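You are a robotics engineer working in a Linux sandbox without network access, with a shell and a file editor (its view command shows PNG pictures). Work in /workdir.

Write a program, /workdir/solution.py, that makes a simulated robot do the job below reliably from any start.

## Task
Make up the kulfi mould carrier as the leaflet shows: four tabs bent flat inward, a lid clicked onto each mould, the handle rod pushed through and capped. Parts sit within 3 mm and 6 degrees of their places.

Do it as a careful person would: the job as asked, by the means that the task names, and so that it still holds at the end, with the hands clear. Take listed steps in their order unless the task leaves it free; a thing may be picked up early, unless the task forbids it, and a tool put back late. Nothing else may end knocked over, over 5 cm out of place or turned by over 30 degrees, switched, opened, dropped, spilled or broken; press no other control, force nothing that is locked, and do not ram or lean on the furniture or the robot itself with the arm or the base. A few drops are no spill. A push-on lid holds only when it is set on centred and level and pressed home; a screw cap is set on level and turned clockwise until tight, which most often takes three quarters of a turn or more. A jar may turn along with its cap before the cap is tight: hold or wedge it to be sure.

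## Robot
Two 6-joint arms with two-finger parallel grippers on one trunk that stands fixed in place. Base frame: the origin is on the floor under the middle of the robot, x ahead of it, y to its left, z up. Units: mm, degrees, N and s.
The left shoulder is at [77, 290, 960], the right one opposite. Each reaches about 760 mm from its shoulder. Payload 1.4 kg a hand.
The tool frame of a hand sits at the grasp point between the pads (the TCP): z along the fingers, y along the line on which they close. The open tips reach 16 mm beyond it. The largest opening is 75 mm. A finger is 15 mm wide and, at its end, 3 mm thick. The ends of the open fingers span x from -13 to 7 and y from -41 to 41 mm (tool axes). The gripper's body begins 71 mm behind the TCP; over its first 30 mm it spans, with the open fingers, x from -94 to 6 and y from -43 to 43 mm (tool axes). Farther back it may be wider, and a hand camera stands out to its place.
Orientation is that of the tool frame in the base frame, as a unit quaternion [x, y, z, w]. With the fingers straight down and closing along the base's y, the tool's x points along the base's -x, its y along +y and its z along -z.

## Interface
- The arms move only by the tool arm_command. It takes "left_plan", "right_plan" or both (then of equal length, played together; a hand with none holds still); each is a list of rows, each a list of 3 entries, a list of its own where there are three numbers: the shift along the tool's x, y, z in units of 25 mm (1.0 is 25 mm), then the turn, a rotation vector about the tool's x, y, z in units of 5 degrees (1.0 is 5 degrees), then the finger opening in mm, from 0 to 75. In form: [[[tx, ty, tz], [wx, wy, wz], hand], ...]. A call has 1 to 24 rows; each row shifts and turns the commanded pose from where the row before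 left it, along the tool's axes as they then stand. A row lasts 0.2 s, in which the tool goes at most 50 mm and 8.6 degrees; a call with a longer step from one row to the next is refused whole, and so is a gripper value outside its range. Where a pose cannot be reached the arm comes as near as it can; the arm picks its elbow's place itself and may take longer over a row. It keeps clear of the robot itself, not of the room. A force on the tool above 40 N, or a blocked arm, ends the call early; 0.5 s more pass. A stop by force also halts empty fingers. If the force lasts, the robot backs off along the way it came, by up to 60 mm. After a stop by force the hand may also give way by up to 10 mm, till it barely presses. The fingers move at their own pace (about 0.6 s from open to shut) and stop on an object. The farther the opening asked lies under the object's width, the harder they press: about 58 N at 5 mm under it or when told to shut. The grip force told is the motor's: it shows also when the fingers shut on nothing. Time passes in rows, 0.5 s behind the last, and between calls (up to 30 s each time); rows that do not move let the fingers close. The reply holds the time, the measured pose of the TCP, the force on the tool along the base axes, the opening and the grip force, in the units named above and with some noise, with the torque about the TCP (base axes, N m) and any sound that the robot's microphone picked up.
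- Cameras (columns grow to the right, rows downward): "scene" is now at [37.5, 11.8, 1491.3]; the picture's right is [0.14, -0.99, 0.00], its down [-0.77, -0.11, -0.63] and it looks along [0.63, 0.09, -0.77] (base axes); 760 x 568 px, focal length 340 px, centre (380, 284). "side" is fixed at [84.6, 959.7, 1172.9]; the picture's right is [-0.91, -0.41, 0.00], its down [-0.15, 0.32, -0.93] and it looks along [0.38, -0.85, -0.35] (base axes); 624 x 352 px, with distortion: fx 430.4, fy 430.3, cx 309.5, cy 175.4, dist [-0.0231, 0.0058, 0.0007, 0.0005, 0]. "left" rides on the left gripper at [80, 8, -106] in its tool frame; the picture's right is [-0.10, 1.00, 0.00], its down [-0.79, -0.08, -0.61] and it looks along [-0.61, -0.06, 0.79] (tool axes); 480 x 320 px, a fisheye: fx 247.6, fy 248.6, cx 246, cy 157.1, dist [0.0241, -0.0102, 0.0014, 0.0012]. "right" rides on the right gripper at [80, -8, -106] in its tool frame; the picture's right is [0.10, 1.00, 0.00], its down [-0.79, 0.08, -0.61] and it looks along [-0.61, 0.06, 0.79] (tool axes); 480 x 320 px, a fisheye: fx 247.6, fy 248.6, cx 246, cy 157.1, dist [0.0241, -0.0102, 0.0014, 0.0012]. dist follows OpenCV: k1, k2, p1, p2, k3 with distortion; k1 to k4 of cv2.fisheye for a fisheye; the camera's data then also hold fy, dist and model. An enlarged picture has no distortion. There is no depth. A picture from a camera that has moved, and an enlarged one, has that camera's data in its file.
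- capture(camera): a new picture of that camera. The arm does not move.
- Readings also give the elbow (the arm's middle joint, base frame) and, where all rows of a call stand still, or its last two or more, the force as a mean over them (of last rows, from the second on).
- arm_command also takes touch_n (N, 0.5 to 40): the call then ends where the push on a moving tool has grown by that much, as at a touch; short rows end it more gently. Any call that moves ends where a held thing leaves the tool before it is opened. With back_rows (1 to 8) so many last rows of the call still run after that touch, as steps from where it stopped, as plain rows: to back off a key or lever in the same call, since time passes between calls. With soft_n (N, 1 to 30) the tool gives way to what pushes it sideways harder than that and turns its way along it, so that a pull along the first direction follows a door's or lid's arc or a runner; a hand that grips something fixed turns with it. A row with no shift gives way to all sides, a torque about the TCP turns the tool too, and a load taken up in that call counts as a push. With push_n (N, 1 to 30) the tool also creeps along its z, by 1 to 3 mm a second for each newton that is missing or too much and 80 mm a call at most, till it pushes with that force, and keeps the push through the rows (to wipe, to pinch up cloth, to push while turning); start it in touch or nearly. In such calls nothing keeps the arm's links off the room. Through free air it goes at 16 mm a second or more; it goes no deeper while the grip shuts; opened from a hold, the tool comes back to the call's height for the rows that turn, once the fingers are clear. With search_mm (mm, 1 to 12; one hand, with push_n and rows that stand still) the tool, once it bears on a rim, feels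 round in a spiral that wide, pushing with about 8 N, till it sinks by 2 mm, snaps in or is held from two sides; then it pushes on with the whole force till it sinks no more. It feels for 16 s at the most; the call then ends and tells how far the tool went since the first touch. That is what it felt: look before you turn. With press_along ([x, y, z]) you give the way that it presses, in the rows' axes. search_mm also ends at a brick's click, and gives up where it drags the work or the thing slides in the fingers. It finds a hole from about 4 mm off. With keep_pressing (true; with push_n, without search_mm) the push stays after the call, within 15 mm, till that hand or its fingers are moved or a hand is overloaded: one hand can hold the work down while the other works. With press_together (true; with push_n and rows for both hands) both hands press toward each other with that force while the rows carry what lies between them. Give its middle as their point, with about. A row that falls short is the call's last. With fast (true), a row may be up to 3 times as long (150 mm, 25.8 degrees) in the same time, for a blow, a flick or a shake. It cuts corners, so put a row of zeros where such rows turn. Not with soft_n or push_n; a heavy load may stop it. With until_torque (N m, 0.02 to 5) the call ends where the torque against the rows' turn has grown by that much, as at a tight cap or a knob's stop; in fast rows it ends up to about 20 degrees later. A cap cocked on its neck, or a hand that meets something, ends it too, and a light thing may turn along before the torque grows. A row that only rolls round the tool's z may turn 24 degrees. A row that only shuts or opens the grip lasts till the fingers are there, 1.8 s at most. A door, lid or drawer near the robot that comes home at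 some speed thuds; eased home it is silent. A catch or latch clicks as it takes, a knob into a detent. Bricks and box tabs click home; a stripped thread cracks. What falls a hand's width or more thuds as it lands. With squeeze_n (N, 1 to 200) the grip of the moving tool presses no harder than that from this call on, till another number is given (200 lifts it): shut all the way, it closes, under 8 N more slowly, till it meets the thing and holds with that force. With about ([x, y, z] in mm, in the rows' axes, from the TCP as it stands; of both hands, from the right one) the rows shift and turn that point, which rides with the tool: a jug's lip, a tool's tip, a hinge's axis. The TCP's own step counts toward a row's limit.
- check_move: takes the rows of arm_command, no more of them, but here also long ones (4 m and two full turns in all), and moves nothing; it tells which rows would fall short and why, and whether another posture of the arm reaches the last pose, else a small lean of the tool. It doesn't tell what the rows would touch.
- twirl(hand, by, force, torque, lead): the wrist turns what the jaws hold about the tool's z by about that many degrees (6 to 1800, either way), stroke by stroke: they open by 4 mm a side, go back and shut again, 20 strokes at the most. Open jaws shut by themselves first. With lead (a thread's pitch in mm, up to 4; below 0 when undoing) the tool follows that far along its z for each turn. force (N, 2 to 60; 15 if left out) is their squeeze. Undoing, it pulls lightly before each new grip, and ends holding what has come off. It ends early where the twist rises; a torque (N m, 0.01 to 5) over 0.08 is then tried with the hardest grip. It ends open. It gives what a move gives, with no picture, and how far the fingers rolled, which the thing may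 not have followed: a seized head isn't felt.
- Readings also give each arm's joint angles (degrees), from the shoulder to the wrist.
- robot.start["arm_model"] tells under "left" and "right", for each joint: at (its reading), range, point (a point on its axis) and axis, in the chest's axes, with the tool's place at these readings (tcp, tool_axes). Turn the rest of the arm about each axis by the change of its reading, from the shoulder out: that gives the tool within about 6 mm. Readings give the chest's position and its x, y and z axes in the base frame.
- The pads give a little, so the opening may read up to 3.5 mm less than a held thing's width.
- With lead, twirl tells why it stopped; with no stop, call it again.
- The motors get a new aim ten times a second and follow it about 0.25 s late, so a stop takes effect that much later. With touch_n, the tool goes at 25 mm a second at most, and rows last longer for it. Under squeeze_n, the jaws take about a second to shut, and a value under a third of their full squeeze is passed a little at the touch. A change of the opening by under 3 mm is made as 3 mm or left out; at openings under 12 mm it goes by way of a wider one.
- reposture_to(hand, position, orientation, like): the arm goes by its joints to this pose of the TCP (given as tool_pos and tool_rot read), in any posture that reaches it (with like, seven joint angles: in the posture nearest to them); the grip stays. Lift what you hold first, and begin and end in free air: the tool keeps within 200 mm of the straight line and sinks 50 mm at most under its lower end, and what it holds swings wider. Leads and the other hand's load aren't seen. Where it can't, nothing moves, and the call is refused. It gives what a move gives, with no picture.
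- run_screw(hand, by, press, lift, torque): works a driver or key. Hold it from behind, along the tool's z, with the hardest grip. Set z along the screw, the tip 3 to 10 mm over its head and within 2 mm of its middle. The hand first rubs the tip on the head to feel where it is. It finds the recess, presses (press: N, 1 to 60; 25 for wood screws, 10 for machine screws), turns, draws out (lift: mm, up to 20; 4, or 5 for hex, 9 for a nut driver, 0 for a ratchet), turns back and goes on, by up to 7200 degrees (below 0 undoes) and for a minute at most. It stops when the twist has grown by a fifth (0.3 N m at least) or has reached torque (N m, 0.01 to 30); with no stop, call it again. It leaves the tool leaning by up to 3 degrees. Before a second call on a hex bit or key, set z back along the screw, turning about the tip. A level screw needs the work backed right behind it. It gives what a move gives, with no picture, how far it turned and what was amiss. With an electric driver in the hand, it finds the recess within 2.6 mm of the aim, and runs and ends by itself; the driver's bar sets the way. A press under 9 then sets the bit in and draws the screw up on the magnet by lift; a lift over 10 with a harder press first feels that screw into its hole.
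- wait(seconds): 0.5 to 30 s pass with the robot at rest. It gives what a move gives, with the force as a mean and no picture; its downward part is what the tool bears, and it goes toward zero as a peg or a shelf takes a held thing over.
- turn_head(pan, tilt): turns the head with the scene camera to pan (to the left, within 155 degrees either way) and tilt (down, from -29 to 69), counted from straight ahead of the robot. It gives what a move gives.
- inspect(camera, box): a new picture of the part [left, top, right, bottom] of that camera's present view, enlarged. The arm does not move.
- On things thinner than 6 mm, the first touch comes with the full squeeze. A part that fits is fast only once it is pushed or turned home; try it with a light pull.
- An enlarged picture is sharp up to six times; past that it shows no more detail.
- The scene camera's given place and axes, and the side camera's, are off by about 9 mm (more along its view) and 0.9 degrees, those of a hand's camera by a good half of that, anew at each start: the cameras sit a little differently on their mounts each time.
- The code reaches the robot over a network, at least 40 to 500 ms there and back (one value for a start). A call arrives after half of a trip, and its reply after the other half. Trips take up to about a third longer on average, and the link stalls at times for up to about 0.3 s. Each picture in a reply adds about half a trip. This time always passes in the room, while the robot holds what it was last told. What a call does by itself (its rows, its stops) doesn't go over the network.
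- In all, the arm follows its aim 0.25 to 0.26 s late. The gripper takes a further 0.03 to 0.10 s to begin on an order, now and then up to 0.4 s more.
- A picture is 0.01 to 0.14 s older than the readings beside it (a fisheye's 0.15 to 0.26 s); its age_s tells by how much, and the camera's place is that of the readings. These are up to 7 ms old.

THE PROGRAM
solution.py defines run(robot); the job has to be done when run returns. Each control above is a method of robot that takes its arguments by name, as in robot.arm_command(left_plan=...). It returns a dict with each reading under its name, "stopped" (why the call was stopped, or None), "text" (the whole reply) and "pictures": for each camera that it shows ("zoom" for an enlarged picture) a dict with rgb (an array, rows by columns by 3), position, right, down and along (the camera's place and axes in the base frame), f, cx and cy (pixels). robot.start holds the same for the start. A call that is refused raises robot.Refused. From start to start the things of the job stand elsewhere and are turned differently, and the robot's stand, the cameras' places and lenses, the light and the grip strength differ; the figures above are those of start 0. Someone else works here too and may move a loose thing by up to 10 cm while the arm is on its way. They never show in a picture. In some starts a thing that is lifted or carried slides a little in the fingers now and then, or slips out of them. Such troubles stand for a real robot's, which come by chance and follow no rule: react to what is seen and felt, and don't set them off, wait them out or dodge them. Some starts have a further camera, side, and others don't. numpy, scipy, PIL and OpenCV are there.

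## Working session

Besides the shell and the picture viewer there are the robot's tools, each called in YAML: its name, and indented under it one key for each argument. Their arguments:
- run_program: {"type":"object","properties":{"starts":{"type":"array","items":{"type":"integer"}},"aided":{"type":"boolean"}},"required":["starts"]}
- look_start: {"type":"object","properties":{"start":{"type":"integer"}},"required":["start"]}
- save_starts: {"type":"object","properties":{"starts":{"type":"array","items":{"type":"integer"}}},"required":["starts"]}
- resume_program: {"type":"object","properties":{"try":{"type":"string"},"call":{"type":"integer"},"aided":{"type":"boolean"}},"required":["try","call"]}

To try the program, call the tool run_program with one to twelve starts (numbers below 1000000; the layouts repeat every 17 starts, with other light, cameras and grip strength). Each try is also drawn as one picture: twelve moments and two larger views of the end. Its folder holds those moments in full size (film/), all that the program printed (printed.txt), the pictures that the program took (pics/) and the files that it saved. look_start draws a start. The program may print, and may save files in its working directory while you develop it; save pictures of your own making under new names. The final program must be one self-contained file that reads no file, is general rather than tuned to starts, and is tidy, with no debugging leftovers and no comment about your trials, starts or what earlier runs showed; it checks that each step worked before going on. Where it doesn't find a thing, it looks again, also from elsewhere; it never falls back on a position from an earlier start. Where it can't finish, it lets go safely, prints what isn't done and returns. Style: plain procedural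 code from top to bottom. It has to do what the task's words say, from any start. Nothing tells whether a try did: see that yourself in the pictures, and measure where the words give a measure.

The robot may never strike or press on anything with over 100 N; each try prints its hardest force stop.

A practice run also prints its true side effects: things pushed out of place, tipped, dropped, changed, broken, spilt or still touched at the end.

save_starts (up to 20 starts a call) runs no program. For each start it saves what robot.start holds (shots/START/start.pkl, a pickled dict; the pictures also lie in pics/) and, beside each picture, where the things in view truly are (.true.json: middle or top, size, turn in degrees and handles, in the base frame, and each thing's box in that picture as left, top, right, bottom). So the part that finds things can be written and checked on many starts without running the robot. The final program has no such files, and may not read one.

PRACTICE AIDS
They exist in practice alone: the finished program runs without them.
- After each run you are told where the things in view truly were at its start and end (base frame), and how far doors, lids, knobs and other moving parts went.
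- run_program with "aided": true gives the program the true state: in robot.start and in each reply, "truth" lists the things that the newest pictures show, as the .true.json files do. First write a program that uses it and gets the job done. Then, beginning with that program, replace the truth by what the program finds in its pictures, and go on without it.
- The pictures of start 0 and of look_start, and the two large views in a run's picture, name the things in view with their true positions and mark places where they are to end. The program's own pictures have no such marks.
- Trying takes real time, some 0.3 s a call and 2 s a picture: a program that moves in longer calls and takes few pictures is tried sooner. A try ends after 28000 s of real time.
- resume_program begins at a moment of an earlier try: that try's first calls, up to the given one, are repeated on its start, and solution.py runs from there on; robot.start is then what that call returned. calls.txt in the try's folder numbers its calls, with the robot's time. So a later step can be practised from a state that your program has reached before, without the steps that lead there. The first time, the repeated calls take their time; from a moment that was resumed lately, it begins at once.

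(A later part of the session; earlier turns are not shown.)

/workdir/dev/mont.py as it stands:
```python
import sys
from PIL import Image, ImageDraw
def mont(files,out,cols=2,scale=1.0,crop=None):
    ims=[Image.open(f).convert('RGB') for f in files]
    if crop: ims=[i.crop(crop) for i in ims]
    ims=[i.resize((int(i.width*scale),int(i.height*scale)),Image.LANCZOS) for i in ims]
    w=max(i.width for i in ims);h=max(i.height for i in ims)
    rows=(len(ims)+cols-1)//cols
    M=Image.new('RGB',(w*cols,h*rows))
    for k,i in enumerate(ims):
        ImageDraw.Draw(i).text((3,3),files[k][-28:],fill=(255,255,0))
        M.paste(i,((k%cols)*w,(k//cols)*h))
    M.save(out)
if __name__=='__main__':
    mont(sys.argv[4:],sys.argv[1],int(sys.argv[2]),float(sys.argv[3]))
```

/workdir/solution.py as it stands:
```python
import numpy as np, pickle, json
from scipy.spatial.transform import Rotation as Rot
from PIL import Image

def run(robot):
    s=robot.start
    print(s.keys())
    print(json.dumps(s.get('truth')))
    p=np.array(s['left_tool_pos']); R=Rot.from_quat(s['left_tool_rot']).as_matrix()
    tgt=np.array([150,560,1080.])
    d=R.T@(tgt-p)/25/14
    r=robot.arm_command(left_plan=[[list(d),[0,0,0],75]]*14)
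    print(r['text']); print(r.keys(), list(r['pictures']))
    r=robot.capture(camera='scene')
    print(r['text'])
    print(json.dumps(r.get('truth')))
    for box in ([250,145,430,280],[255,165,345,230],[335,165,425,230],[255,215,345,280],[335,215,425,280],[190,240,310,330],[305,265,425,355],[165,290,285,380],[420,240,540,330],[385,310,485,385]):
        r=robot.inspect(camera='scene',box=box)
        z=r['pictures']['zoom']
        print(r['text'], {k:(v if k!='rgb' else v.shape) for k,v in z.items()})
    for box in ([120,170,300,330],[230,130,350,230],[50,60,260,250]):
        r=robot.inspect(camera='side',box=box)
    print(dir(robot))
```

```bash
cd /workdir; ls -R runs/002_start0; cat runs/002_start0/calls.txt; head -c 7000 runs/002_start0/printed.txt
```

```text
runs/002_start0:
calls.txt
film
film.png
pics
printed.txt
solution.py

runs/002_start0/film:
00_0s.png
01_0s.png
02_0s.png
03_2s.png
04_2s.png
05_2s.png
06_2s.png
07_2s.png
08_2s.png
09_7s.png
10_7s.png
11_7s.png

runs/002_start0/pics:
000_left.json
000_left.png
000_right.json
000_right.png
000_scene.json
000_scene.png
000_side.json
000_side.png
002_scene.json
002_scene.png
003_zoom.json
003_zoom.png
004_zoom.json
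004_zoom.png
005_zoom.json
005_zoom.png
006_zoom.json
006_zoom.png
007_zoom.json
007_zoom.png
008_zoom.json
008_zoom.png
009_zoom.json
009_zoom.png
010_zoom.json
010_zoom.png
011_zoom.json
011_zoom.png
012_zoom.json
012_zoom.png
013_zoom.json
013_zoom.png
014_zoom.json
014_zoom.png
015_zoom.json
015_zoom.png
1 2.3 s arm_command
2 2.5 s capture
3 2.8 s inspect
4 3.1 s inspect
5 3.5 s inspect
6 3.8 s inspect
7 4.1 s inspect
8 4.4 s inspect
9 4.7 s inspect
10 5.1 s inspect
11 5.4 s inspect
12 5.7 s inspect
13 6.0 s inspect
14 6.3 s inspect
15 6.7 s inspect
dict_keys(['stopped', 'text', 'time', 'left_tool_pos', 'left_tool_rot', 'left_force', 'left_ft_torque', 'left_width', 'left_finger_force', 'left_joint angles', 'left_elbow', 'right_tool_pos', 'right_tool_rot', 'right_force', 'right_ft_torque', 'right_width', 'right_finger_force', 'right_joint angles', 'right_elbow', 'chest position', 'chest axes', 'head pan, tilt', 'truth', 'pictures', 'arm_model'])
[{"name": "carrier pan", "centre": [515.0, 152.0, 786.0], "size": [202.0, 122.0, 53.0], "yaw": -85.0, "tilt": 0, "foot_top_z": [760.0, 813.0]}, {"name": "hole plate", "centre": [533.0, 449.0, 824.0], "size": [224.0, 124.0, 97.0], "yaw": -80.0, "tilt": 0, "foot_top_z": [776.0, 873.0]}, {"name": "kulfi mould", "centre": [665.0, -43.0, 803.0], "size": [40.0, 40.0, 87.0], "yaw": -152.0, "tilt": 0, "foot_top_z": [760.0, 847.0]}, {"name": "kulfi mould", "centre": [682.0, -267.0, 803.0], "size": [40.0, 40.0, 87.0], "yaw": 155.0, "tilt": 0, "foot_top_z": [760.0, 847.0]}, {"name": "kulfi mould", "centre": [685.0, -152.0, 803.0], "size": [40.0, 40.0, 87.0], "yaw": 31.0, "tilt": 0, "foot_top_z": [760.0, 847.0]}, {"name": "kulfi mould", "centre": [479.0, -215.0, 803.0], "size": [40.0, 40.0, 87.0], "yaw": 88.0, "tilt": 0, "foot_top_z": [760.0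, 847.0]}, {"name": "kulfi mould", "centre": [565.0, -282.0, 803.0], "size": [40.0, 40.0, 87.0], "yaw": 5.0, "tilt": 0, "foot_top_z": [760.0, 847.0]}, {"name": "kulfi mould", "centre": [438.0, -303.0, 803.0], "size": [40.0, 40.0, 87.0], "yaw": 137.0, "tilt": 0, "foot_top_z": [760.0, 847.0]}, {"name": "handle rod", "centre": [407.0, 461.0, 780.0], "size": [20.0, 20.0, 254.0], "yaw": -173.0, "tilt": 90, "foot_top_z": [768.0, 791.0]}, {"name": "mould lid", "centre": [392.0, 136.0, 766.0], "size": [46.0, 46.0, 12.0], "yaw": -150.0, "tilt": 0, "foot_top_z": [760.0, 772.0]}, {"name": "mould lid", "centre": [381.0, 23.0, 766.0], "size": [46.0, 46.0, 12.0], "yaw": 64.0, "tilt": 0, "foot_top_z": [760.0, 772.0]}, {"name": "mould lid", "centre": [417.0, -220.0, 766.0], "size": [46.0, 46.0, 12.0], "yaw": -94.0, "tilt": 0, "foot_top_z": [760.0, 772.0]}, {"name": "mould lid", "centre": [467.0, -2.0, 766.0], "size": [46.0, 46.0, 12.0], "yaw": -176.0, "tilt": 0, "foot_top_z": [760.0, 772.0]}, {"name": "mould lid", "centre": [482.0, -116.0, 766.0], "size": [46.0, 46.0, 12.0], "yaw": -93.0, "tilt": 0, "foot_top_z": [760.0, 772.0]}, {"name": "mould lid", "centre": [408.0, -129.0, 766.0], "size": [46.0, 46.0, 12.0], "yaw": -166.0, "tilt": 0, "foot_top_z": [760.0, 772.0]}, {"name": "rod cap", "centre": [611.0, 218.0, 768.0], "size": [20.0, 20.0, 16.0], "yaw": 0.0, "tilt": 0, "foot_top_z": [760.0, 776.0]}]
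time: 2.3
left_tool_pos: [228.5, 345.5, 1028.1]
left_tool_rot: [0.0, 1.0, 0.003, -0.002]
left_force: [1.5, -0.4, -0.1]
left_ft_torque: [0.06, -0.04, 0.04]
left_width: 74.9
left_finger_force: 0.2
left_joint angles: [-11.8, -10.9, 0.0, 103.5, 87.5, 90.3, -11.9]
left_elbow: [31.0, 294.0, 1219.0]
left hand out of reach, approached as far as the arm can: row 8 (row 8: joint 4 at its end (1 is at the shoulder); short by 32.0 mm and 0.0 degrees)
right_tool_pos: [265.9, -457.7, 976.8]
right_tool_rot: [0.001, 1.0, -0.006, -0.002]
right_force: [0.5, 0.0, 0.2]
right_ft_torque: [-0.01, 0.02, -0.01]
right_width: 74.9
right_finger_force: 0.0
right_joint angles: [-31.9, 4.9, 0.0, 100.2, 74.7, 90.7, -31.8]
right_elbow: [96.1, -322.0, 1222.9]
left joints allow a turn about the tool's z of: [20.0, -50.0]
chest position: [0.0, 0.2, 960.1]
chest axes: [[1.0, 0.0, 0.0], [0.0, 1.0, 0.0], [0.0, 0.0, 1.0]]
head pan, tilt: [8.1, 50.7]
dict_keys(['stopped', 'text', 'time', 'left_tool_pos', 'left_tool_rot', 'left_force', 'left_ft_torque', 'left_width', 'left_finger_force', 'left_joint angles', 'left_elbow', 'left hand out of reach, approached as far as the arm can', 'right_tool_pos', 'right_tool_rot', 'right_force', 'right_ft_torque', 'right_width', 'right_finger_force', 'right_joint angles', 'right_elbow', "left joints allow a turn about the tool's z of", 'chest position', 'chest axes', 'head pan, tilt', 'truth', 'pictures']) []
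taken
[{"name": "carrier pan", "centre": [515.0, 152.0, 786.0], "size": [202.0, 122.0, 53.0], "yaw": -85.0, "tilt": 0, "foot_top_z": [760.0, 813.0]}, {"name": "hole plate", "centre": [533.0, 449.0, 824.0], "size": [224.0, 124.0, 97.0], "yaw": -80.0, "tilt": 0, "foot_top_z": [776.0, 873.0]}, {"name": "kulfi mould", "centre": [665.0, -43.0, 803.0], "size": [40.0, 40.0, 87.0], "yaw": -152.0, "tilt": 0, "foot_top_z": [760.0, 847.0]}, {"name": "kulfi mould", "centre": [682.0, -267.0, 803.0], "size": [40.0, 40.0, 87.0], "yaw": 155.0, "tilt": 0, "foot_top_z": [760.0, 847.0]}, {"name": "kulfi mould", "centre": [685.0, -152.0, 803.0], "size": [40.0, 40.0, 87.0], "yaw": 31.0, "tilt": 0, "foot_top_z": [760.0, 847.0]}, {"name": "kulfi mould", "centre": [479.0, -215.0, 803.0], "size": [40.0, 40.0, 87.0], "yaw": 88.0, "tilt": 0, "foot_top_z": [760.0, 847.0]}, {"name": "kulfi mould", "centre": [565.0, -282.0, 803.0], "size": [40.0, 40.0, 87.0], "yaw": 5.0, "tilt": 0, "foot_top_z": [760.0, 847.0]}, {"name": "kulfi mould", "centre": [438.0, -303.0, 803.0], "size": [40.0, 40.0, 87.0], "yaw": 137.0, "tilt": 0, "foot_top_z": [760.0, 847.0]}, {"name": "handle rod", "centre": [407.0, 461.0, 780.0], "size": [20.0, 20.0, 254.0], "yaw": -173.0, "tilt": 90, "foot_top_z": [768.0, 791.0]}, {"name": "mould lid", "centre": [392.0, 136.0, 766.0], "size": [46.0, 46.0, 12.0], "yaw": -150.0, "tilt": 0, "foot_top_z": [760.0, 772.0]}, {"name": "mould lid", "centre": [381.0, 23.0, 766.0], "size": [46.0, 46.0, 12.0], "yaw": 64.0, "tilt": 0, "foot_top_z": [760.0, 772.0]}, {"name": "mould lid", "centre": [417.0, -220.0, 766.0], "size": [46.0, 46.0, 12.0], "yaw": -94.0, "tilt": 0, "foot_top_z": [760.0, 772.0]}, {"name": "mould lid", "centre": [467.0, -2.0, 766.0], "size": [46.0, 46.0, 12.0], "yaw": -176.0, "tilt":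 0, "foot_top_z": [760.0, 772.0]}, {"name": "mould lid", "centre": [482.0, -116.0, 766.0], "size": [46.0, 46.0, 12.0], "yaw": -93.0, "tilt": 0, "foot_top_z": [760.0, 772.0]}, {"name": "mould lid", "centre": [408.0, -129.0, 766.0], "size": [46.0, 46.0, 12.0], "yaw": -166.0, "tilt": 0, "foot_top_z": [760.0, 772.0]}, {"name": "rod cap", "centre": [611.0, 218.0, 768.0], "size": [20.0, 20.0, 16.0], "yaw": 0.0, "tilt": 0, "foot_top_z": [760.0, 776.0]}]
4.21 times; it has an f, cx and cy of its own {'position': array([  37.5,   11.9, 1491.3]), 'right': array([ 0.1411, -0.99  ,  0.    ]), 'down': array([-0.7664, -0.1092, -0.6331]), 'along': array([ 0.6267,  0.0893, -0.7741]), 'f': 1430.4, 'cx': 548.3, 'cy': 584.8, 'age_s': 0.044, 'rgb': (568, 760, 3)}
8.44 times; it has an f, cx and cy of its own {'position': array([  37.5,   11.9, 1491.3]), 'right': array([ 0.1411, -0.99  ,  0.    ]), 'down': array([-0.7664, -0.1092, -0.6331]), 'along': array([ 0.6267,  0.0893, -0.7741]), 'f': 2870.8, 'cx': 1055.6, 'cy': 1014.4, 'age_s': 0.049, 'rgb': (568, 760, 3)}
8.44 times; it has an f, cx and cy of its own {'position':
```

View /workdir/runs/002_start0/pics/003_zoom.png

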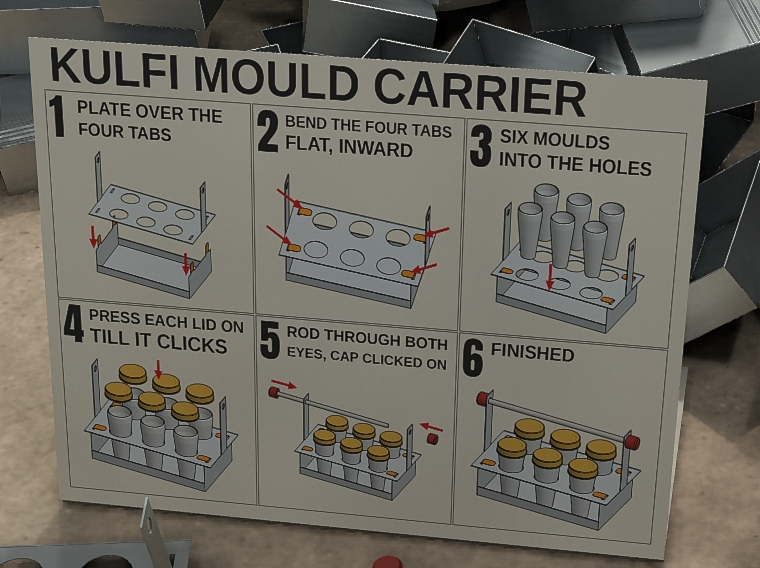

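View /workdir/runs/002_start0/film.png

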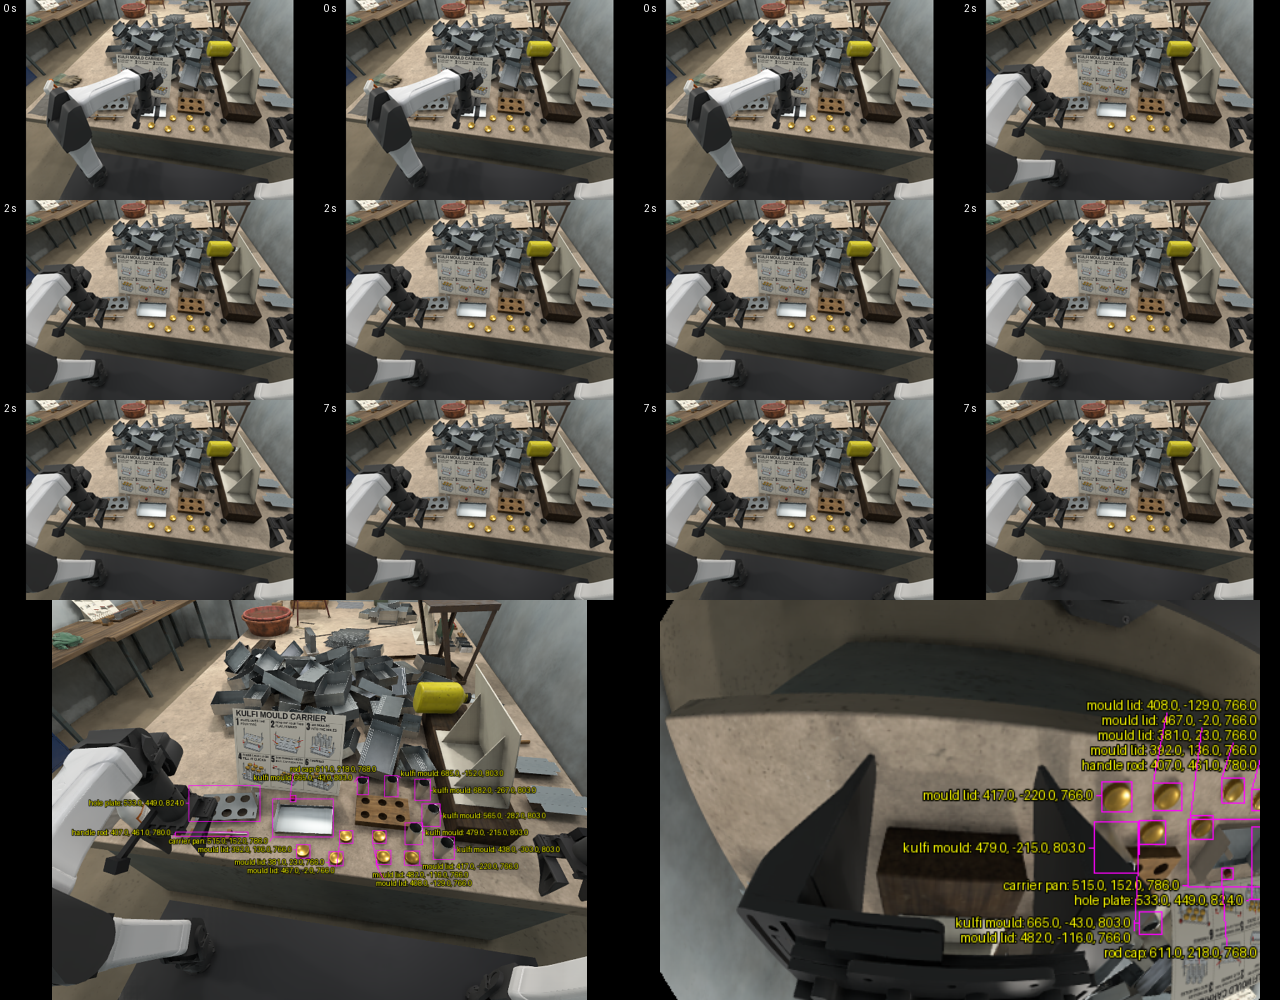

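```bash
cd /workdir; P=runs/002_start0/pics; python3 dev/mont.py dev/a.png 2 1 $P/004_zoom.png $P/005_zoom.png $P/006_zoom.png $P/007_zoom.png; python3 dev/mont.py dev/b.png 2 1 $P/008_zoom.png $P/009_zoom.png $P/010_zoom.png $P/011_zoom.png;  python3 dev/mont.py dev/c.png 2 1 $P/012_zoom.png $P/013_zoom.png $P/014_zoom.png $P/015_zoom.png
```

```text
(no output)
```

View /workdir/dev/a.png

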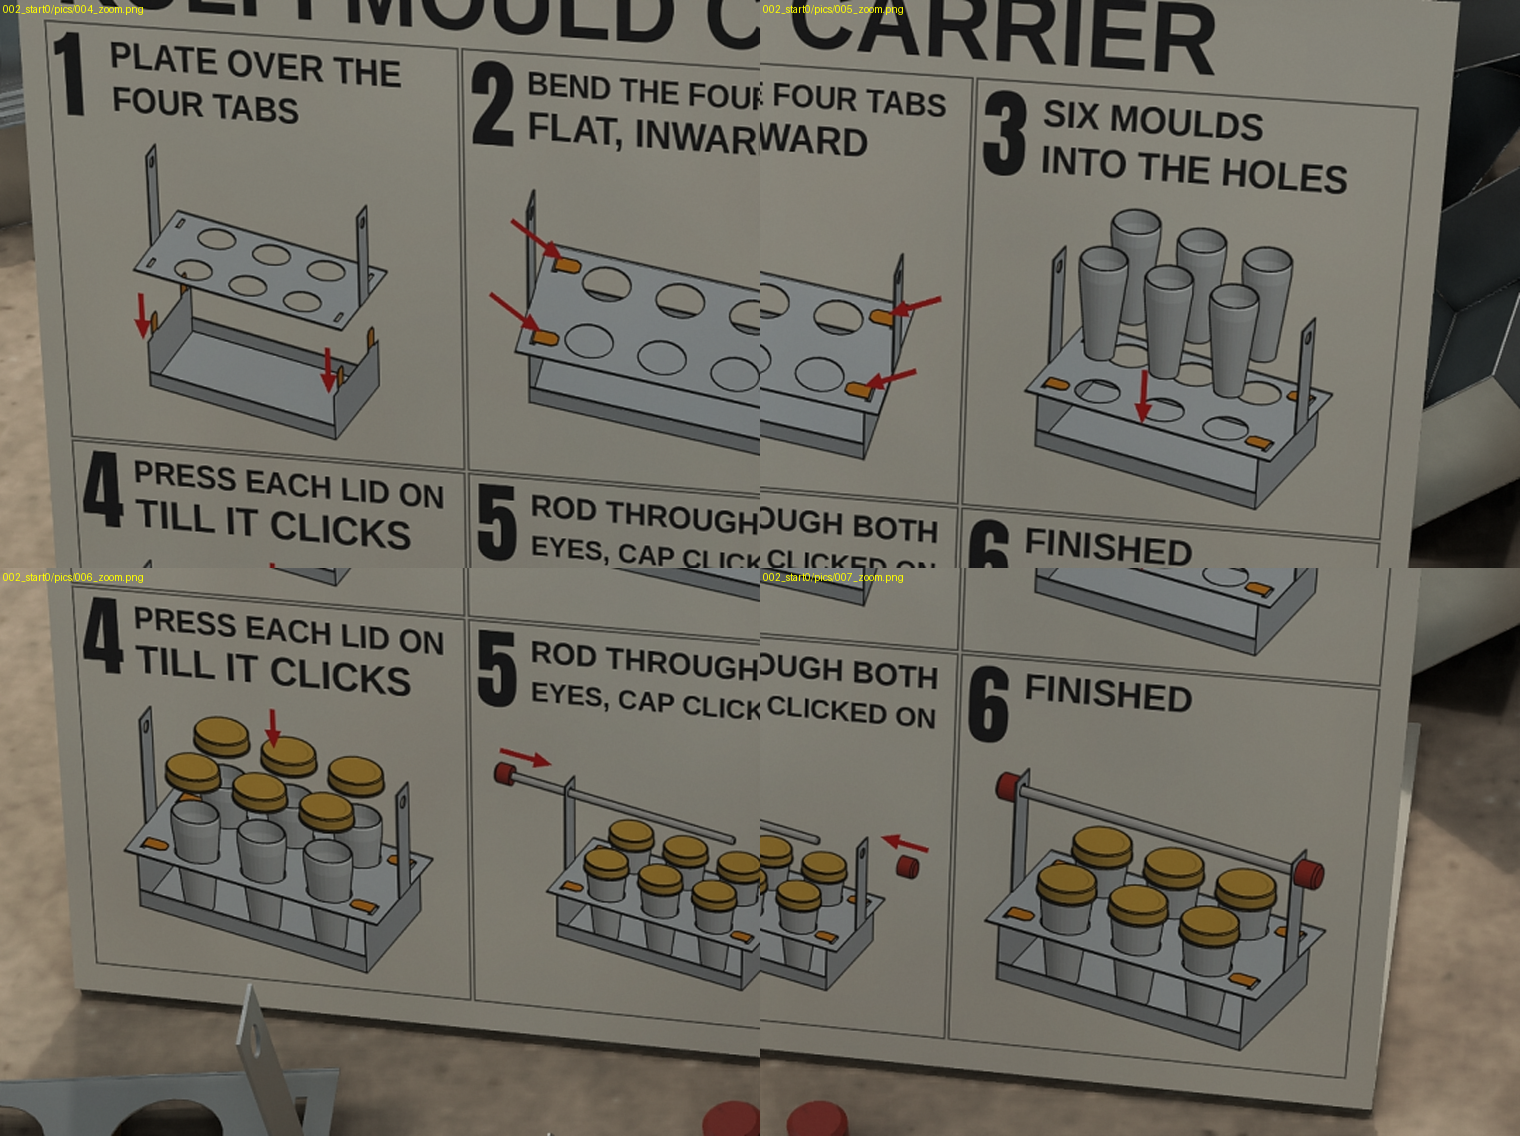

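View /workdir/dev/b.png

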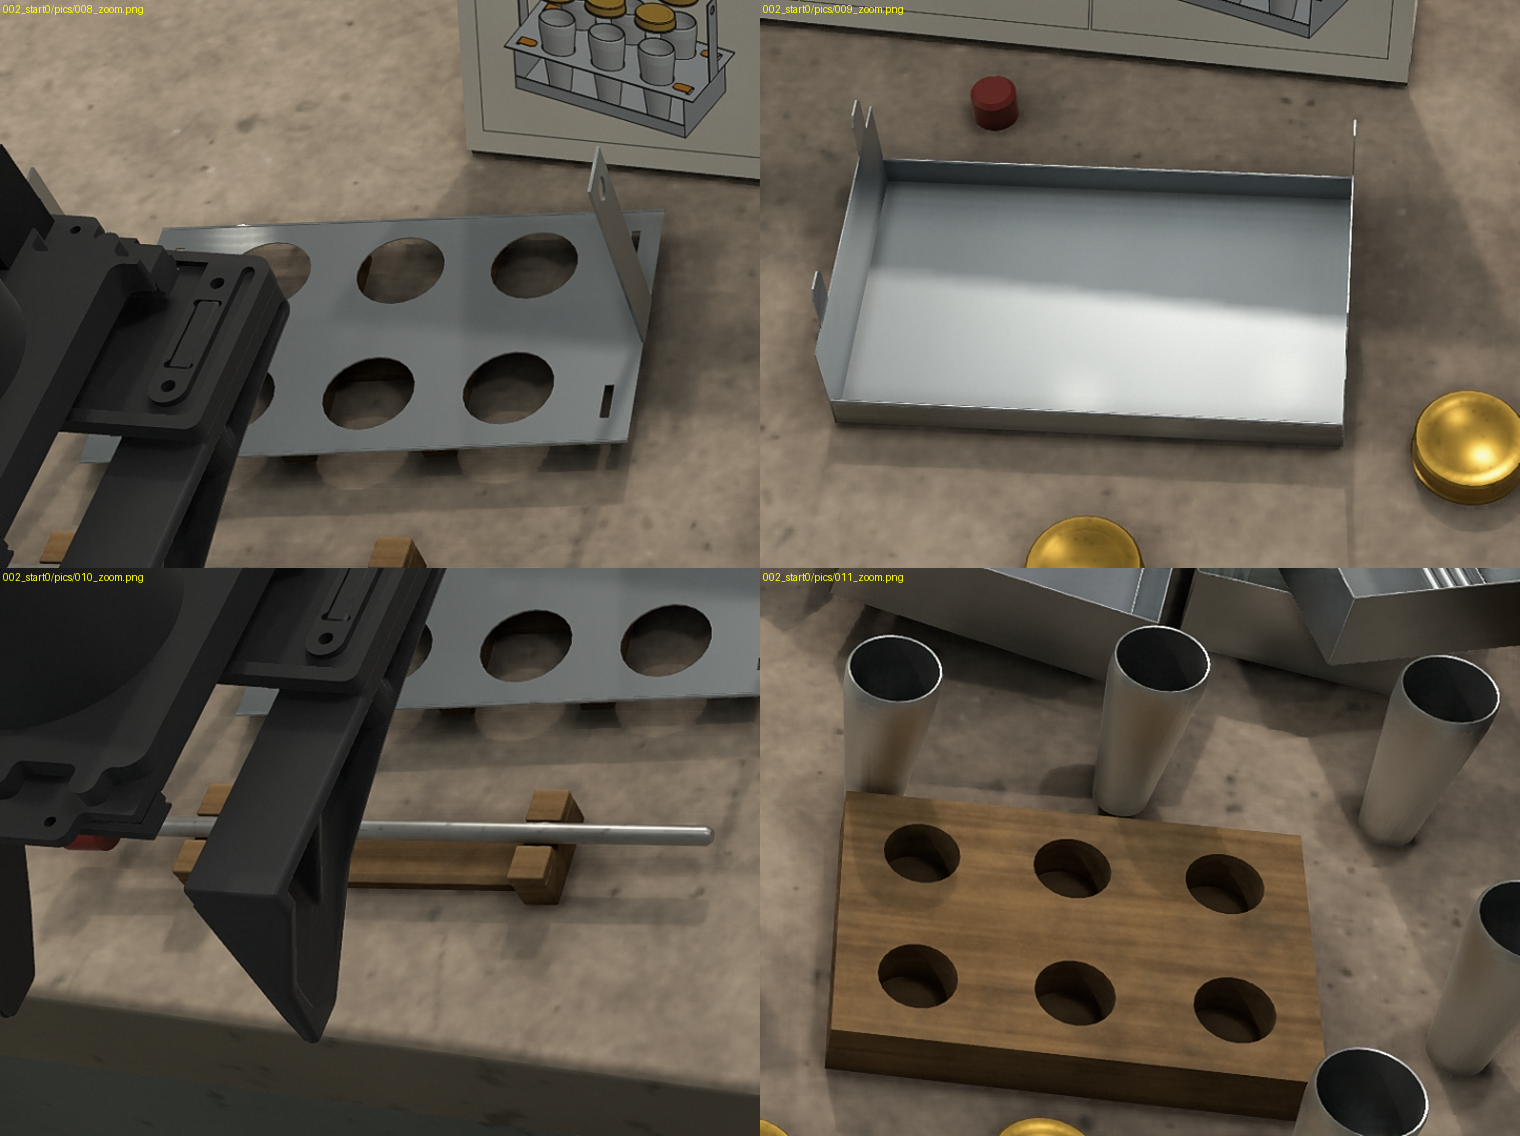

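View /workdir/dev/c.png

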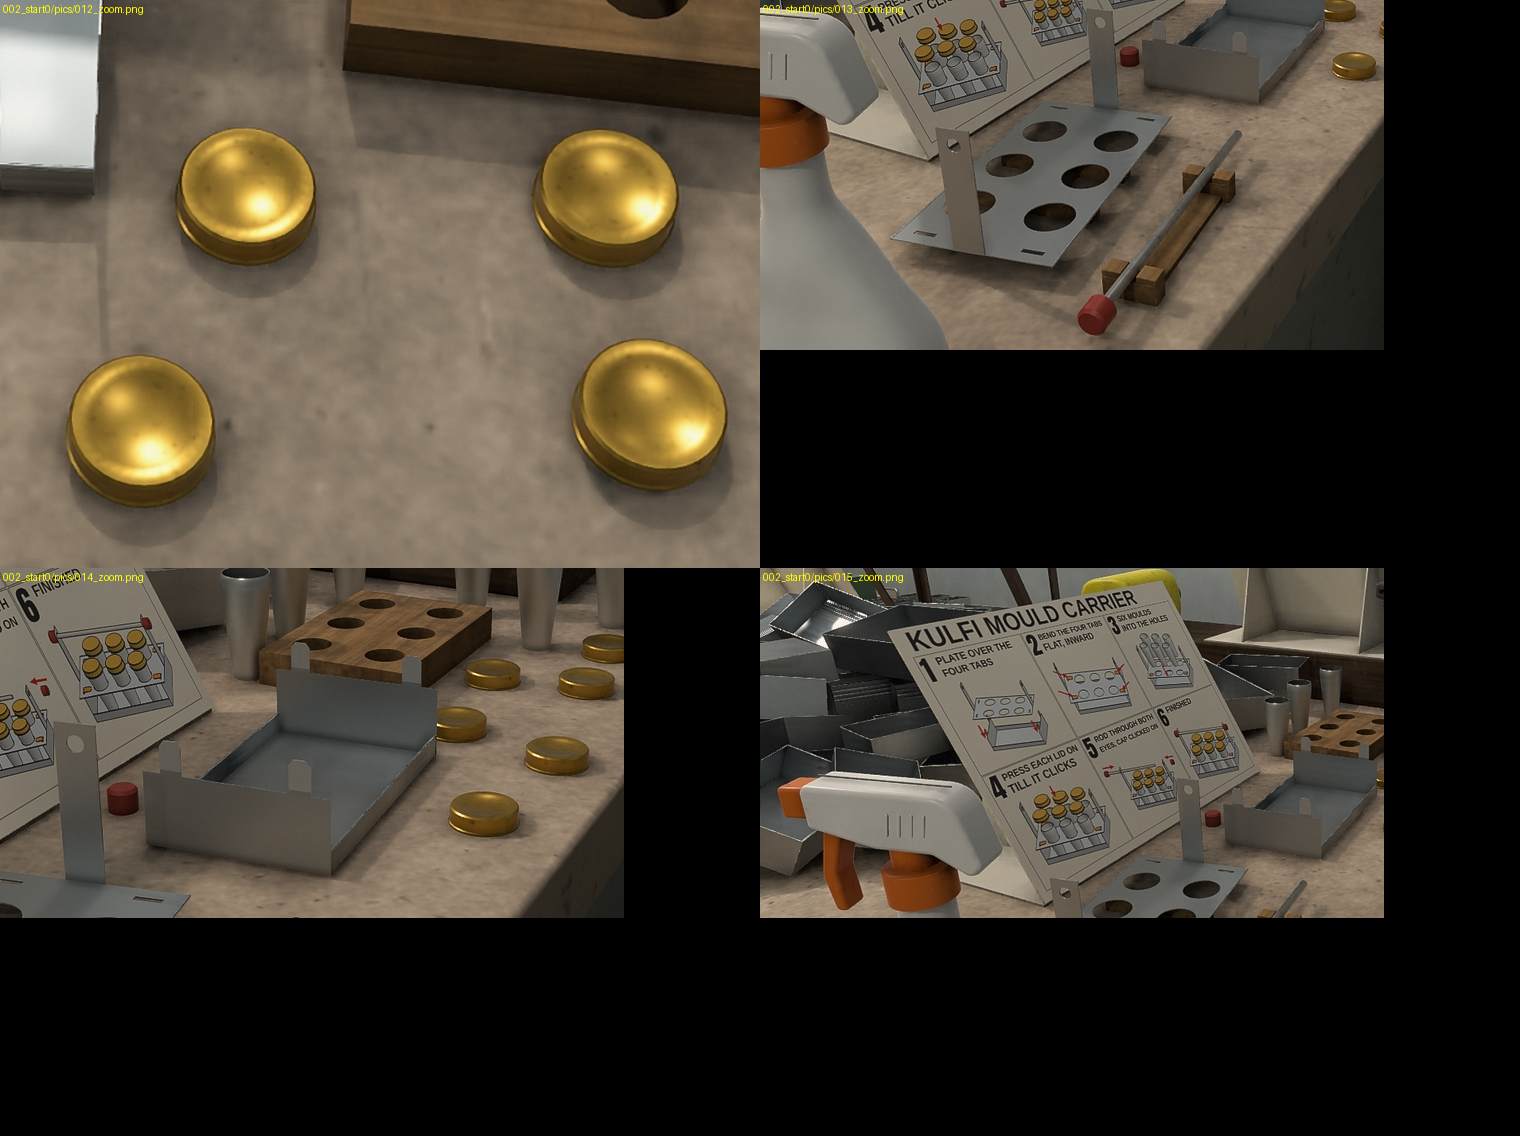

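```bash
cd /workdir; cat > dev/kin0.py <<'E'
import pickle, numpy as np
from scipy.spatial.transform import Rotation as Rot
np.set_printoptions(precision=3,suppress=True,linewidth=150)
def rot(v): return Rot.from_rotvec(v).as_matrix()
def zero(m):
    # bring the model to the reading zero
    P=np.array(m['point']);A=np.array(m['axis']);at=np.radians(m['at']).copy()
    at[5]-=np.pi/2
    tcp=np.array(m['tcp']);X=np.array(m['tool_axes'])
    for j in [6,5,4,3,1,0]:
        R=rot(-at[j]*A[j]/np.linalg.norm(A[j]))
        tcp=P[j]+R@(tcp-P[j]);X=X@R.T
        for k in range(j+1,7):
            P[k]=P[j]+R@(P[k]-P[j]);A[k]=R@A[k]
    return P,A,tcp,X
for s in (0,5,9):
    d=pickle.load(open(f'shots/{s}/start.pkl','rb'))
    for side in ('left','right'):
        P,A,tcp,X=zero(d['arm_model'][side])
        print(s,side);
        if s==0: print(np.c_[P,A]);
        print(tcp,X.ravel())
E
python3 dev/kin0.py
python3 - <<'E'
import pickle
for s in range(17):
    d=pickle.load(open(f'/workdir/shots/{s}/start.pkl','rb'))
    p=d['pictures']
    print(s,p['scene']['position'],p['scene']['f'],p['scene']['rgb'].shape,[k for k in p['scene'] if k not in ('position','right','down','along','f','cx','cy','age_s','rgb')],p['left']['f'],p['left']['cx'],p['left']['cy'],p['right']['f'],p['side']['position'])
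E
```

```text
0 left
[[ 60.    300.    -40.9     0.      0.     -1.   ]
 [ 79.946 299.992  -0.     -0.      1.      0.   ]
 [ 79.946 299.992  -0.      0.      0.      0.   ]
 [ 80.    299.961 264.019  -0.      1.      0.   ]
 [ 20.042 299.96  508.984  -0.      1.      0.   ]
 [-19.478 300.05  582.963  -1.     -0.     -0.   ]
 [ 19.985 300.046 618.284   0.      0.     -1.   ]]
[ 63.962 300.066 749.259] [ 1.  0.  0. -0.  1.  0. -0. -0.  1.]
0 right
[[  60.    -300.     -40.9      0.       0.       1.   ]
 [  79.981 -299.952    0.      -0.       1.       0.   ]
 [  79.981 -299.952    0.       0.       0.       0.   ]
 [  79.985 -299.954  263.949   -0.       1.      -0.   ]
 [  19.964 -299.998  509.046   -0.       1.      -0.   ]
 [ -19.46  -300.066  582.998    1.       0.      -0.   ]
 [  19.982 -300.035  618.349    0.       0.       1.   ]]
[  63.997 -300.     749.288] [ 1.  0. -0. -0.  1. -0.  0.  0.  1.]
5 left
[ 64.022 300.015 749.315] [ 1.  0.  0. -0.  1. -0. -0.  0.  1.]
5 right
[  64.083 -299.99   749.259] [ 1.  0. -0. -0.  1. -0.  0.  0.  1.]
9 left
[ 64.003 299.996 749.33 ] [ 1. -0.  0.  0.  1. -0. -0.  0.  1.]
9 right
[  63.986 -300.067  749.365] [ 1. -0. -0.  0.  1.  0.  0. -0.  1.]
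0 [  37.5   11.8 1491.3] 340.0 (568, 760, 3) [] 247.6 246.0 157.1 247.6 [  84.6  959.7 1172.9]
1 [  24.9   20.3 1479.3] 336.1 (568, 760, 3) [] 247.6 246.0 157.1 247.6 [ 154.6  984.7 1308.3]
2 [  28.1   18.3 1481.7] 352.8 (568, 760, 3) [] 247.6 246.0 157.1 247.6 [-209.3  877.3 1116. ]
3 [  33.2   22.2 1467. ] 373.0 (568, 760, 3) [] 247.6 246.0 157.1 247.6 [-165.2  890.3 1150.5]
4 [  32.     3.7 1483.5] 344.8 (568, 760, 3) [] 247.6 246.0 157.1 247.6 [ -10.8  781.3 1229.3]
5 [  33.3   10.4 1485.7] 285.1 (568, 760, 3) [] 247.6 246.0 157.1 247.6 [ 204.8 1071.3 1316.3]
6 [  27.5    6.7 1479.2] 311.5 (568, 760, 3) [] 247.6 246.0 157.1 247.6 [ -28.7  987.3 1113.8]
7 [  34.2   12.7 1487.1] 295.6 (568, 760, 3) [] 247.6 246.0 157.1 247.6 [-121.1 1276.3 1450.6]
8 [  36.2   31.7 1496.4] 288.6 (568, 760, 3) [] 247.6 246.0 157.1 247.6 [  98.5 1026.1 1165.6]
9 [3.2700e+01 1.0000e+00 1.4844e+03] 298.7 (568, 760, 3) [] 247.6 246.0 157.1 247.6 [ 180.9 1088.1 1314.2]
10 [  18.4   22.  1474. ] 330.7 (568, 760, 3) [] 247.6 246.0 157.1 247.6 [ 253.4 1035.9 1231.3]
11 [  25.4    6.5 1477.3] 344.0 (568, 760, 3) [] 247.6 246.0 157.1 247.6 [-239.7 1571.5 1403. ]
12 [  29.3   13.1 1481.9] 386.4 (568, 760, 3) [] 247.6 246.0 157.1 247.6 [-268.7 1185.4 1405.7]
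13 [  25.5   20.4 1479.8] 334.0 (568, 760, 3) [] 247.6 246.0 157.1 247.6 [ -39.7  945.5 1175.3]
14 [  23.2   22.  1478.2] 369.7 (568, 760, 3) [] 247.6 246.0 157.1 247.6 [ 137.2 1055.3 1183. ]
15 [  29.1   11.6 1481.4] 332.9 (568, 760, 3) [] 247.6 246.0 157.1 247.6 [ -43.   993.9 1237.9]
16 [  33.     1.8 1484.6] 357.2 (568, 760, 3) [] 247.6 246.0 157.1 247.6 [ -46.9 1194.9 1141.2]
```

```bash
cd /workdir
cat > dev/base.py <<'E'
import numpy as np
import cv2
from scipy.spatial.transform import Rotation

SIDES = {"left": 1.0, "right": -1.0}
UP = np.array([0.0, 0.0, 1.0])


def unit(v):
    v = np.asarray(v, float)
    return v / np.maximum(np.linalg.norm(v, axis=-1, keepdims=True), 1e-12)


def turn(v):
    return Rotation.from_rotvec(np.radians(v)).as_matrix()


def turn_vector(R):
    return np.degrees(Rotation.from_matrix(R).as_rotvec())


def frame(R=None, p=(0, 0, 0)):
    T = np.eye(4)
    if R is not None:
        T[:3, :3] = R
    T[:3, 3] = p
    return T


def inv(T):
    return frame(T[:3, :3].T, -T[:3, :3].T @ T[:3, 3])


def apply(T, P):
    return np.asarray(P, float) @ T[:3, :3].T + T[:3, 3]


def shifted(T, d):
    return frame(T[:3, :3], T[:3, 3] + np.asarray(d, float))


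def blend(A, B, t):
    return frame(A[:3, :3] @ turn(t * turn_vector(A[:3, :3].T @ B[:3, :3])), A[:3, 3] + t * (B[:3, 3] - A[:3, 3]))


def gap(A, B):
    return np.linalg.norm(A[:3, 3] - B[:3, 3]), np.linalg.norm(turn_vector(A[:3, :3].T @ B[:3, :3]))


def hand_axes(azimuth, tilt, roll=0.0):
    return turn([0, 0, azimuth]) @ turn([0, 180 - tilt, 0]) @ turn([0, 0, roll])


LOW = np.array([-148.0, -88, 2, -88, 2, -118])
HIGH = np.array([173.0, 118, 175, 88, 178, 118])


def link_frames(side, q):
    s = SIDES[side]
    steps = [((60, 300 * s, 960), (0, 0, -s * q[0])), ((20, 0, 0), (0, q[1], 0)), ((0, 0, 264), (0, q[2], 0)),
             ((-60, 0, 245), (0, q[3], 0)), ((0, 0, 74), (-s * (q[4] - 90), 0, 0)), ((0, 0, 0), (0, 0, -s * q[5])),
             ((44, 0, 166.3), (0, 0, 0))]
    T, out = np.eye(4), []
    for p, v in steps:
        T = T @ frame(turn(v), p)
        out.append(T)
    return out


def joints_for(side, T):
    s = SIDES[side]
    w = apply(T, [-44, 0, -166.3]) - [60, 300 * s, 960]
    a = np.arctan2(w[1], w[0])
    R = turn([0, 0, -np.degrees(a)]) @ T[:3, :3]
    pitch = np.arctan2(R[0, 2], R[2, 2]) % (2 * np.pi)
    lean = -np.arcsin(np.clip(R[1, 2], -1, 1))
    rest = turn([-np.degrees(lean), 0, 0]) @ turn([0, -np.degrees(pitch), 0]) @ R
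    r, h = np.hypot(w[0], w[1]) - 20 - 74 * np.sin(pitch), w[2] - 74 * np.cos(pitch)
    fore, kink = np.hypot(60, 245), np.arctan2(60, 245)
    c = (r * r + h * h - 264 ** 2 - fore ** 2) / (2 * 264 * fore)
    if abs(c) > 1:
        return None
    bend = np.arccos(c)
    shoulder = np.arctan2(r, h) - np.arctan2(fore * np.sin(bend), 264 + fore * c)
    q = np.degrees([-s * a, shoulder, bend + kink, pitch - shoulder - bend - kink, np.pi / 2 - s * lean,
                    -s * np.arctan2(rest[1, 0], rest[0, 0])])
    return q


def read_pose(r, side):
    return frame(Rotation.from_quat(r[side + "_tool_rot"]).as_matrix(), r[side + "_tool_pos"])


def read_joints(r, side):
    return np.delete(np.array(r[side + "_joint angles"], float), 2)


def camera_pose(pic):
    U, _, V = np.linalg.svd(np.array([pic["right"], pic["down"], pic["along"]], float).T)
    return frame(U @ V, pic["position"])


def to_pixels(pic, C):
    C = np.asarray(C, float)
    if pic.get("model") == "fisheye":
        rho = np.maximum(np.hypot(C[..., 0], C[..., 1]), 1e-9)
        th = np.arctan2(rho, C[..., 2])
        k = pic["dist"]
        t2 = th * th
        m = th * (1 + t2 * (k[0] + t2 * (k[1] + t2 * (k[2] + t2 * k[3])))) / rho
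    else:
        m = 1 / np.maximum(C[..., 2], 1e-3)
    return np.stack([pic["cx"] + pic["f"] * m * C[..., 0], pic["cy"] + pic.get("fy", pic["f"]) * m * C[..., 1]], -1)


def to_rays(pic, uv):
    uv = np.asarray(uv, float)
    x, y = (uv[..., 0] - pic["cx"]) / pic["f"], (uv[..., 1] - pic["cy"]) / pic.get("fy", pic["f"])
    if pic.get("model") != "fisheye":
        return unit(np.stack([x, y, np.ones_like(x)], -1))
    d = np.maximum(np.hypot(x, y), 1e-9)
    th, k = d.copy(), pic["dist"]
    for _ in range(6):
        t2 = th * th
        th = d / (1 + t2 * (k[0] + t2 * (k[1] + t2 * (k[2] + t2 * k[3]))))
    return np.stack([np.sin(th) * x / d, np.sin(th) * y / d, np.cos(th)], -1)
E
cat > dev/t1.py <<'E'
import sys,pickle; sys.path.insert(0,'dev')
from base import *
np.set_printoptions(precision=2,suppress=True,linewidth=150)
for s in range(4):
    d=pickle.load(open(f'shots/{s}/start.pkl','rb'))
    for side in SIDES:
        q=read_joints(d,side);T=read_pose(d,side)
        print(side,gap(link_frames(side,q)[-1],T),joints_for(side,T)-q)
        M=inv(T)@camera_pose(d['pictures'][side]); print(M[:3,3],turn_vector(M[:3,:3]))
rng=np.random.default_rng(0)
for side in SIDES:
  for i in range(5):
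    q=rng.uniform([-60,0,30,-60,40,-100],[60,70,120,60,140,100])
    print(np.abs(joints_for(side,link_frames(side,q)[-1])-q).max())
for tilt in (0,10,20,30,40,50,60,70):
    out=[]
    for z in (772,835,900,960):
        best=None;lo=None
        for r in range(150,800,2):
            q=joints_for('left',frame(hand_axes(0,tilt),[60+r,300,z]))
            if q is not None and (q>LOW).all() and (q<HIGH).all() and q[2]>25:
                best=r; lo=lo or r
        out.append((lo,best))
    print(tilt,out)
E
python3 dev/t1.py
```

```text
left (np.float64(0.33041132769594034), np.float64(0.07591797870262076)) [ 0.02  0.04 -0.07  0.08 -0.06 -0.01]
[  79.94    7.67 -106.56] [-28.47 -31.3   91.78]
right (np.float64(0.44674627598263156), np.float64(0.11803686545621722)) [-0.08  0.01  0.04 -0.02  0.01  0.03]
[  80.11   -7.74 -106.6 ] [-30.6  -27.7   81.11]
left (np.float64(0.26354420573533777), np.float64(0.05840376886057137)) [-0.05  0.    0.06 -0.05 -0.06 -0.04]
[  79.7     8.53 -107.08] [-28.48 -31.32  91.84]
right (np.float64(0.5693510706574786), np.float64(0.06914486856446998)) [-0.04 -0.05  0.06  0.02  0.06 -0.07]
[  79.28   -7.04 -106.22] [-30.48 -27.7   81.19]
left (np.float64(0.49822127980762326), np.float64(0.1093583551137721)) [ 0.12  0.04 -0.11  0.07  0.11  0.12]
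[  78.81    7.64 -106.7 ] [-28.4  -31.48  91.82]
right (np.float64(0.3367425421295833), np.float64(0.06752553698539357)) [ 0.01 -0.   -0.05  0.09  0.05  0.03]
[  79.52   -8.33 -106.45] [-30.62 -27.75  81.12]
left (np.float64(0.5106872093369934), np.float64(0.19551944133391144)) [ 0.03 -0.07 -0.02 -0.08 -0.04 -0.07]
[  79.2     8.46 -107.05] [-28.52 -31.31  91.77]
right (np.float64(0.25831058502617904), np.float64(0.15927291223854692)) [-0.12 -0.01 -0.03  0.01 -0.11 -0.01]
[  79.17   -7.52 -106.49] [-30.56 -27.77  81.05]
360.0
5.684341886080802e-14
7.105427357601002e-14
7.815970093361102e-14
2.1316282072803006e-14
1.4210854715202004e-13
1.4210854715202004e-14
2.842170943040401e-14
2.842170943040401e-14
2.842170943040401e-14
0 [(150, 486), (150, 476), (150, 452), (150, 406)]
10 [(150, 528), (150, 518), (150, 496), (150, 468)]
20 [(150, 570), (150, 560), (150, 540), (150, 514)]
30 [(176, 614), (150, 604), (150, 586), (150, 560)]
40 [(224, 652), (150, 646), (150, 630), (150, 608)]
50 [(262, 688), (234, 684), (150, 672), (150, 652)]
60 [(298, 718), (286, 718), (180, 710), (150, 694)]
70 [(400, 740), (316, 744), (288, 740), (192, 728)]
```

```bash
cd /workdir; python3 - <<'E'
s=open('dev/base.py').read()
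s=s.replace("""                    -s * np.arctan2(rest[1, 0], rest[0, 0])])
    return q""","""                    -s * np.arctan2(rest[1, 0], rest[0, 0])])
    return (q + 180) % 360 - 180""")
open('dev/base.py','w').write(s)
E
cat > dev/logw.py <<'E'
import pickle as _pickle


class Logged:
    def __init__(self, robot):
        self.robot, self.start, self.Refused, self.n = robot, robot.start, robot.Refused, 0
        self.file = open("log.pkl", "wb")
        self.note("start", {}, robot.start)

    def note(self, name, args, r):
        lean = dict(r)
        lean["pictures"] = {c: {k: v for k, v in p.items() if k != "rgb"} for c, p in r.get("pictures", {}).items()}
        _pickle.dump((self.n, name, args, lean), self.file)
        self.file.flush()

    def __getattr__(self, name):
        def call(**args):
            self.n += 1
            r = getattr(self.robot, name)(**args)
            self.note(name, args, r)
            return r
        return call
E
cat > dev/exp2.py <<'E'
def rows_to(A,B,grip,step=30,ts=6):
    d,a=gap(A,B); n=max(1,int(np.ceil(max(d/step,a/ts)*1.2)))
    t=np.linspace(0,1,n+1); t=0.6*t+0.4*(t*t*(3-2*t))
    P=[blend(A,B,x) for x in t]
    rows=[]
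    for a,b in zip(P,P[1:]):
        D=inv(a)@b
        rows.append([list(D[:3,3]/25),list(turn_vector(D[:3,:3])/5),grip])
    return rows
def run(robot):
    robot=Logged(robot)
    np.set_printoptions(precision=2,suppress=True,linewidth=150)
    aim={s:read_pose(robot.start,s) for s in SIDES}
    def go(side,T,grip=75):
        rows=rows_to(aim[side],T,grip)
        for i in range(0,len(rows),24):
            r=robot.arm_command(**{side+'_plan':rows[i:i+24]})
        aim[side]=T
        M=read_pose(r,side)
        print(robot.n,side,'err',M[:3,3]-T[:3,3],turn_vector(M[:3,:3]@T[:3,:3].T),r[side+'_force'],r['stopped'],[k for k in r if 'reach' in k])
        return r
    go('left',frame(hand_axes(20,10),[330,380,990]))
    go('left',frame(hand_axes(65,10),[190,570,990]))
    r=robot.capture(camera='scene'); S=r['pictures']['scene']; C=inv(camera_pose(S))
    for x in (400,580):
        for y in (560,380,200,20,-160):
            u,v=to_pixels(S,apply(C,[x,y,770]))
            robot.inspect(camera='scene',box=[int(u-63),int(v-47),int(u+63),int(v+47)])
    go('left',frame(hand_axes(20,10),[330,380,990]))
    for (az,tilt,roll,p) in [(0,0,0,(420,300,930)),(0,0,0,(450,160,900)),(-20,20,0,(500,150,900)),(-20,40,0,(520,150,920)),(-30,40,0,(560,0,950)),(-40,0,0,(400,50,880)),
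          (-40,0,60,(400,50,880)),(-40,0,-60,(400,50,880)),(-40,0,0,(400,50,880)),(0,0,0,(420,300,930)),(20,10,0,(500,450,930)),(20,30,0,(560,450,950)),(20,0,90,(500,450,930)),(20,0,0,(420,450,930)),(20,0,-90,(500,450,930)),(0,0,0,(420,300,930)),(0,0,0,(450,160,900))]:
        go('left',frame(hand_axes(az,tilt,roll),p)); robot.capture(camera='left')
    T=aim['left']
    for k in range(3):
        go('left',T)
    for ax in range(3):
        for d in (1,2,3,4,5,4,3,2,1,0):
            e=np.zeros(3);e[ax]=d
            go('left',shifted(T,e))
            if d in (5,0): robot.capture(camera='left')
    for w in (75,46,20,0):
        go('left',T,w); robot.wait(seconds=1); robot.capture(camera='left')
        robot.inspect(camera='left',box=[140,60,340,200])
    go('left',frame(hand_axes(65,10),[190,570,990]))
    go('right',frame(hand_axes(0,10),[400,-300,980]))
    for (az,tilt,roll,p) in [(0,0,0,(420,-200,930)),(30,0,0,(420,-50,900)),(30,30,0,(520,0,920)),(40,45,0,(520,150,950)),(30,0,0,(420,-50,900))]:
        go('right',frame(hand_axes(az,tilt,roll),p)); robot.capture(camera='right')
E
cat dev/base.py dev/logw.py dev/exp2.py > solution.py
```

```text
(no output)
```

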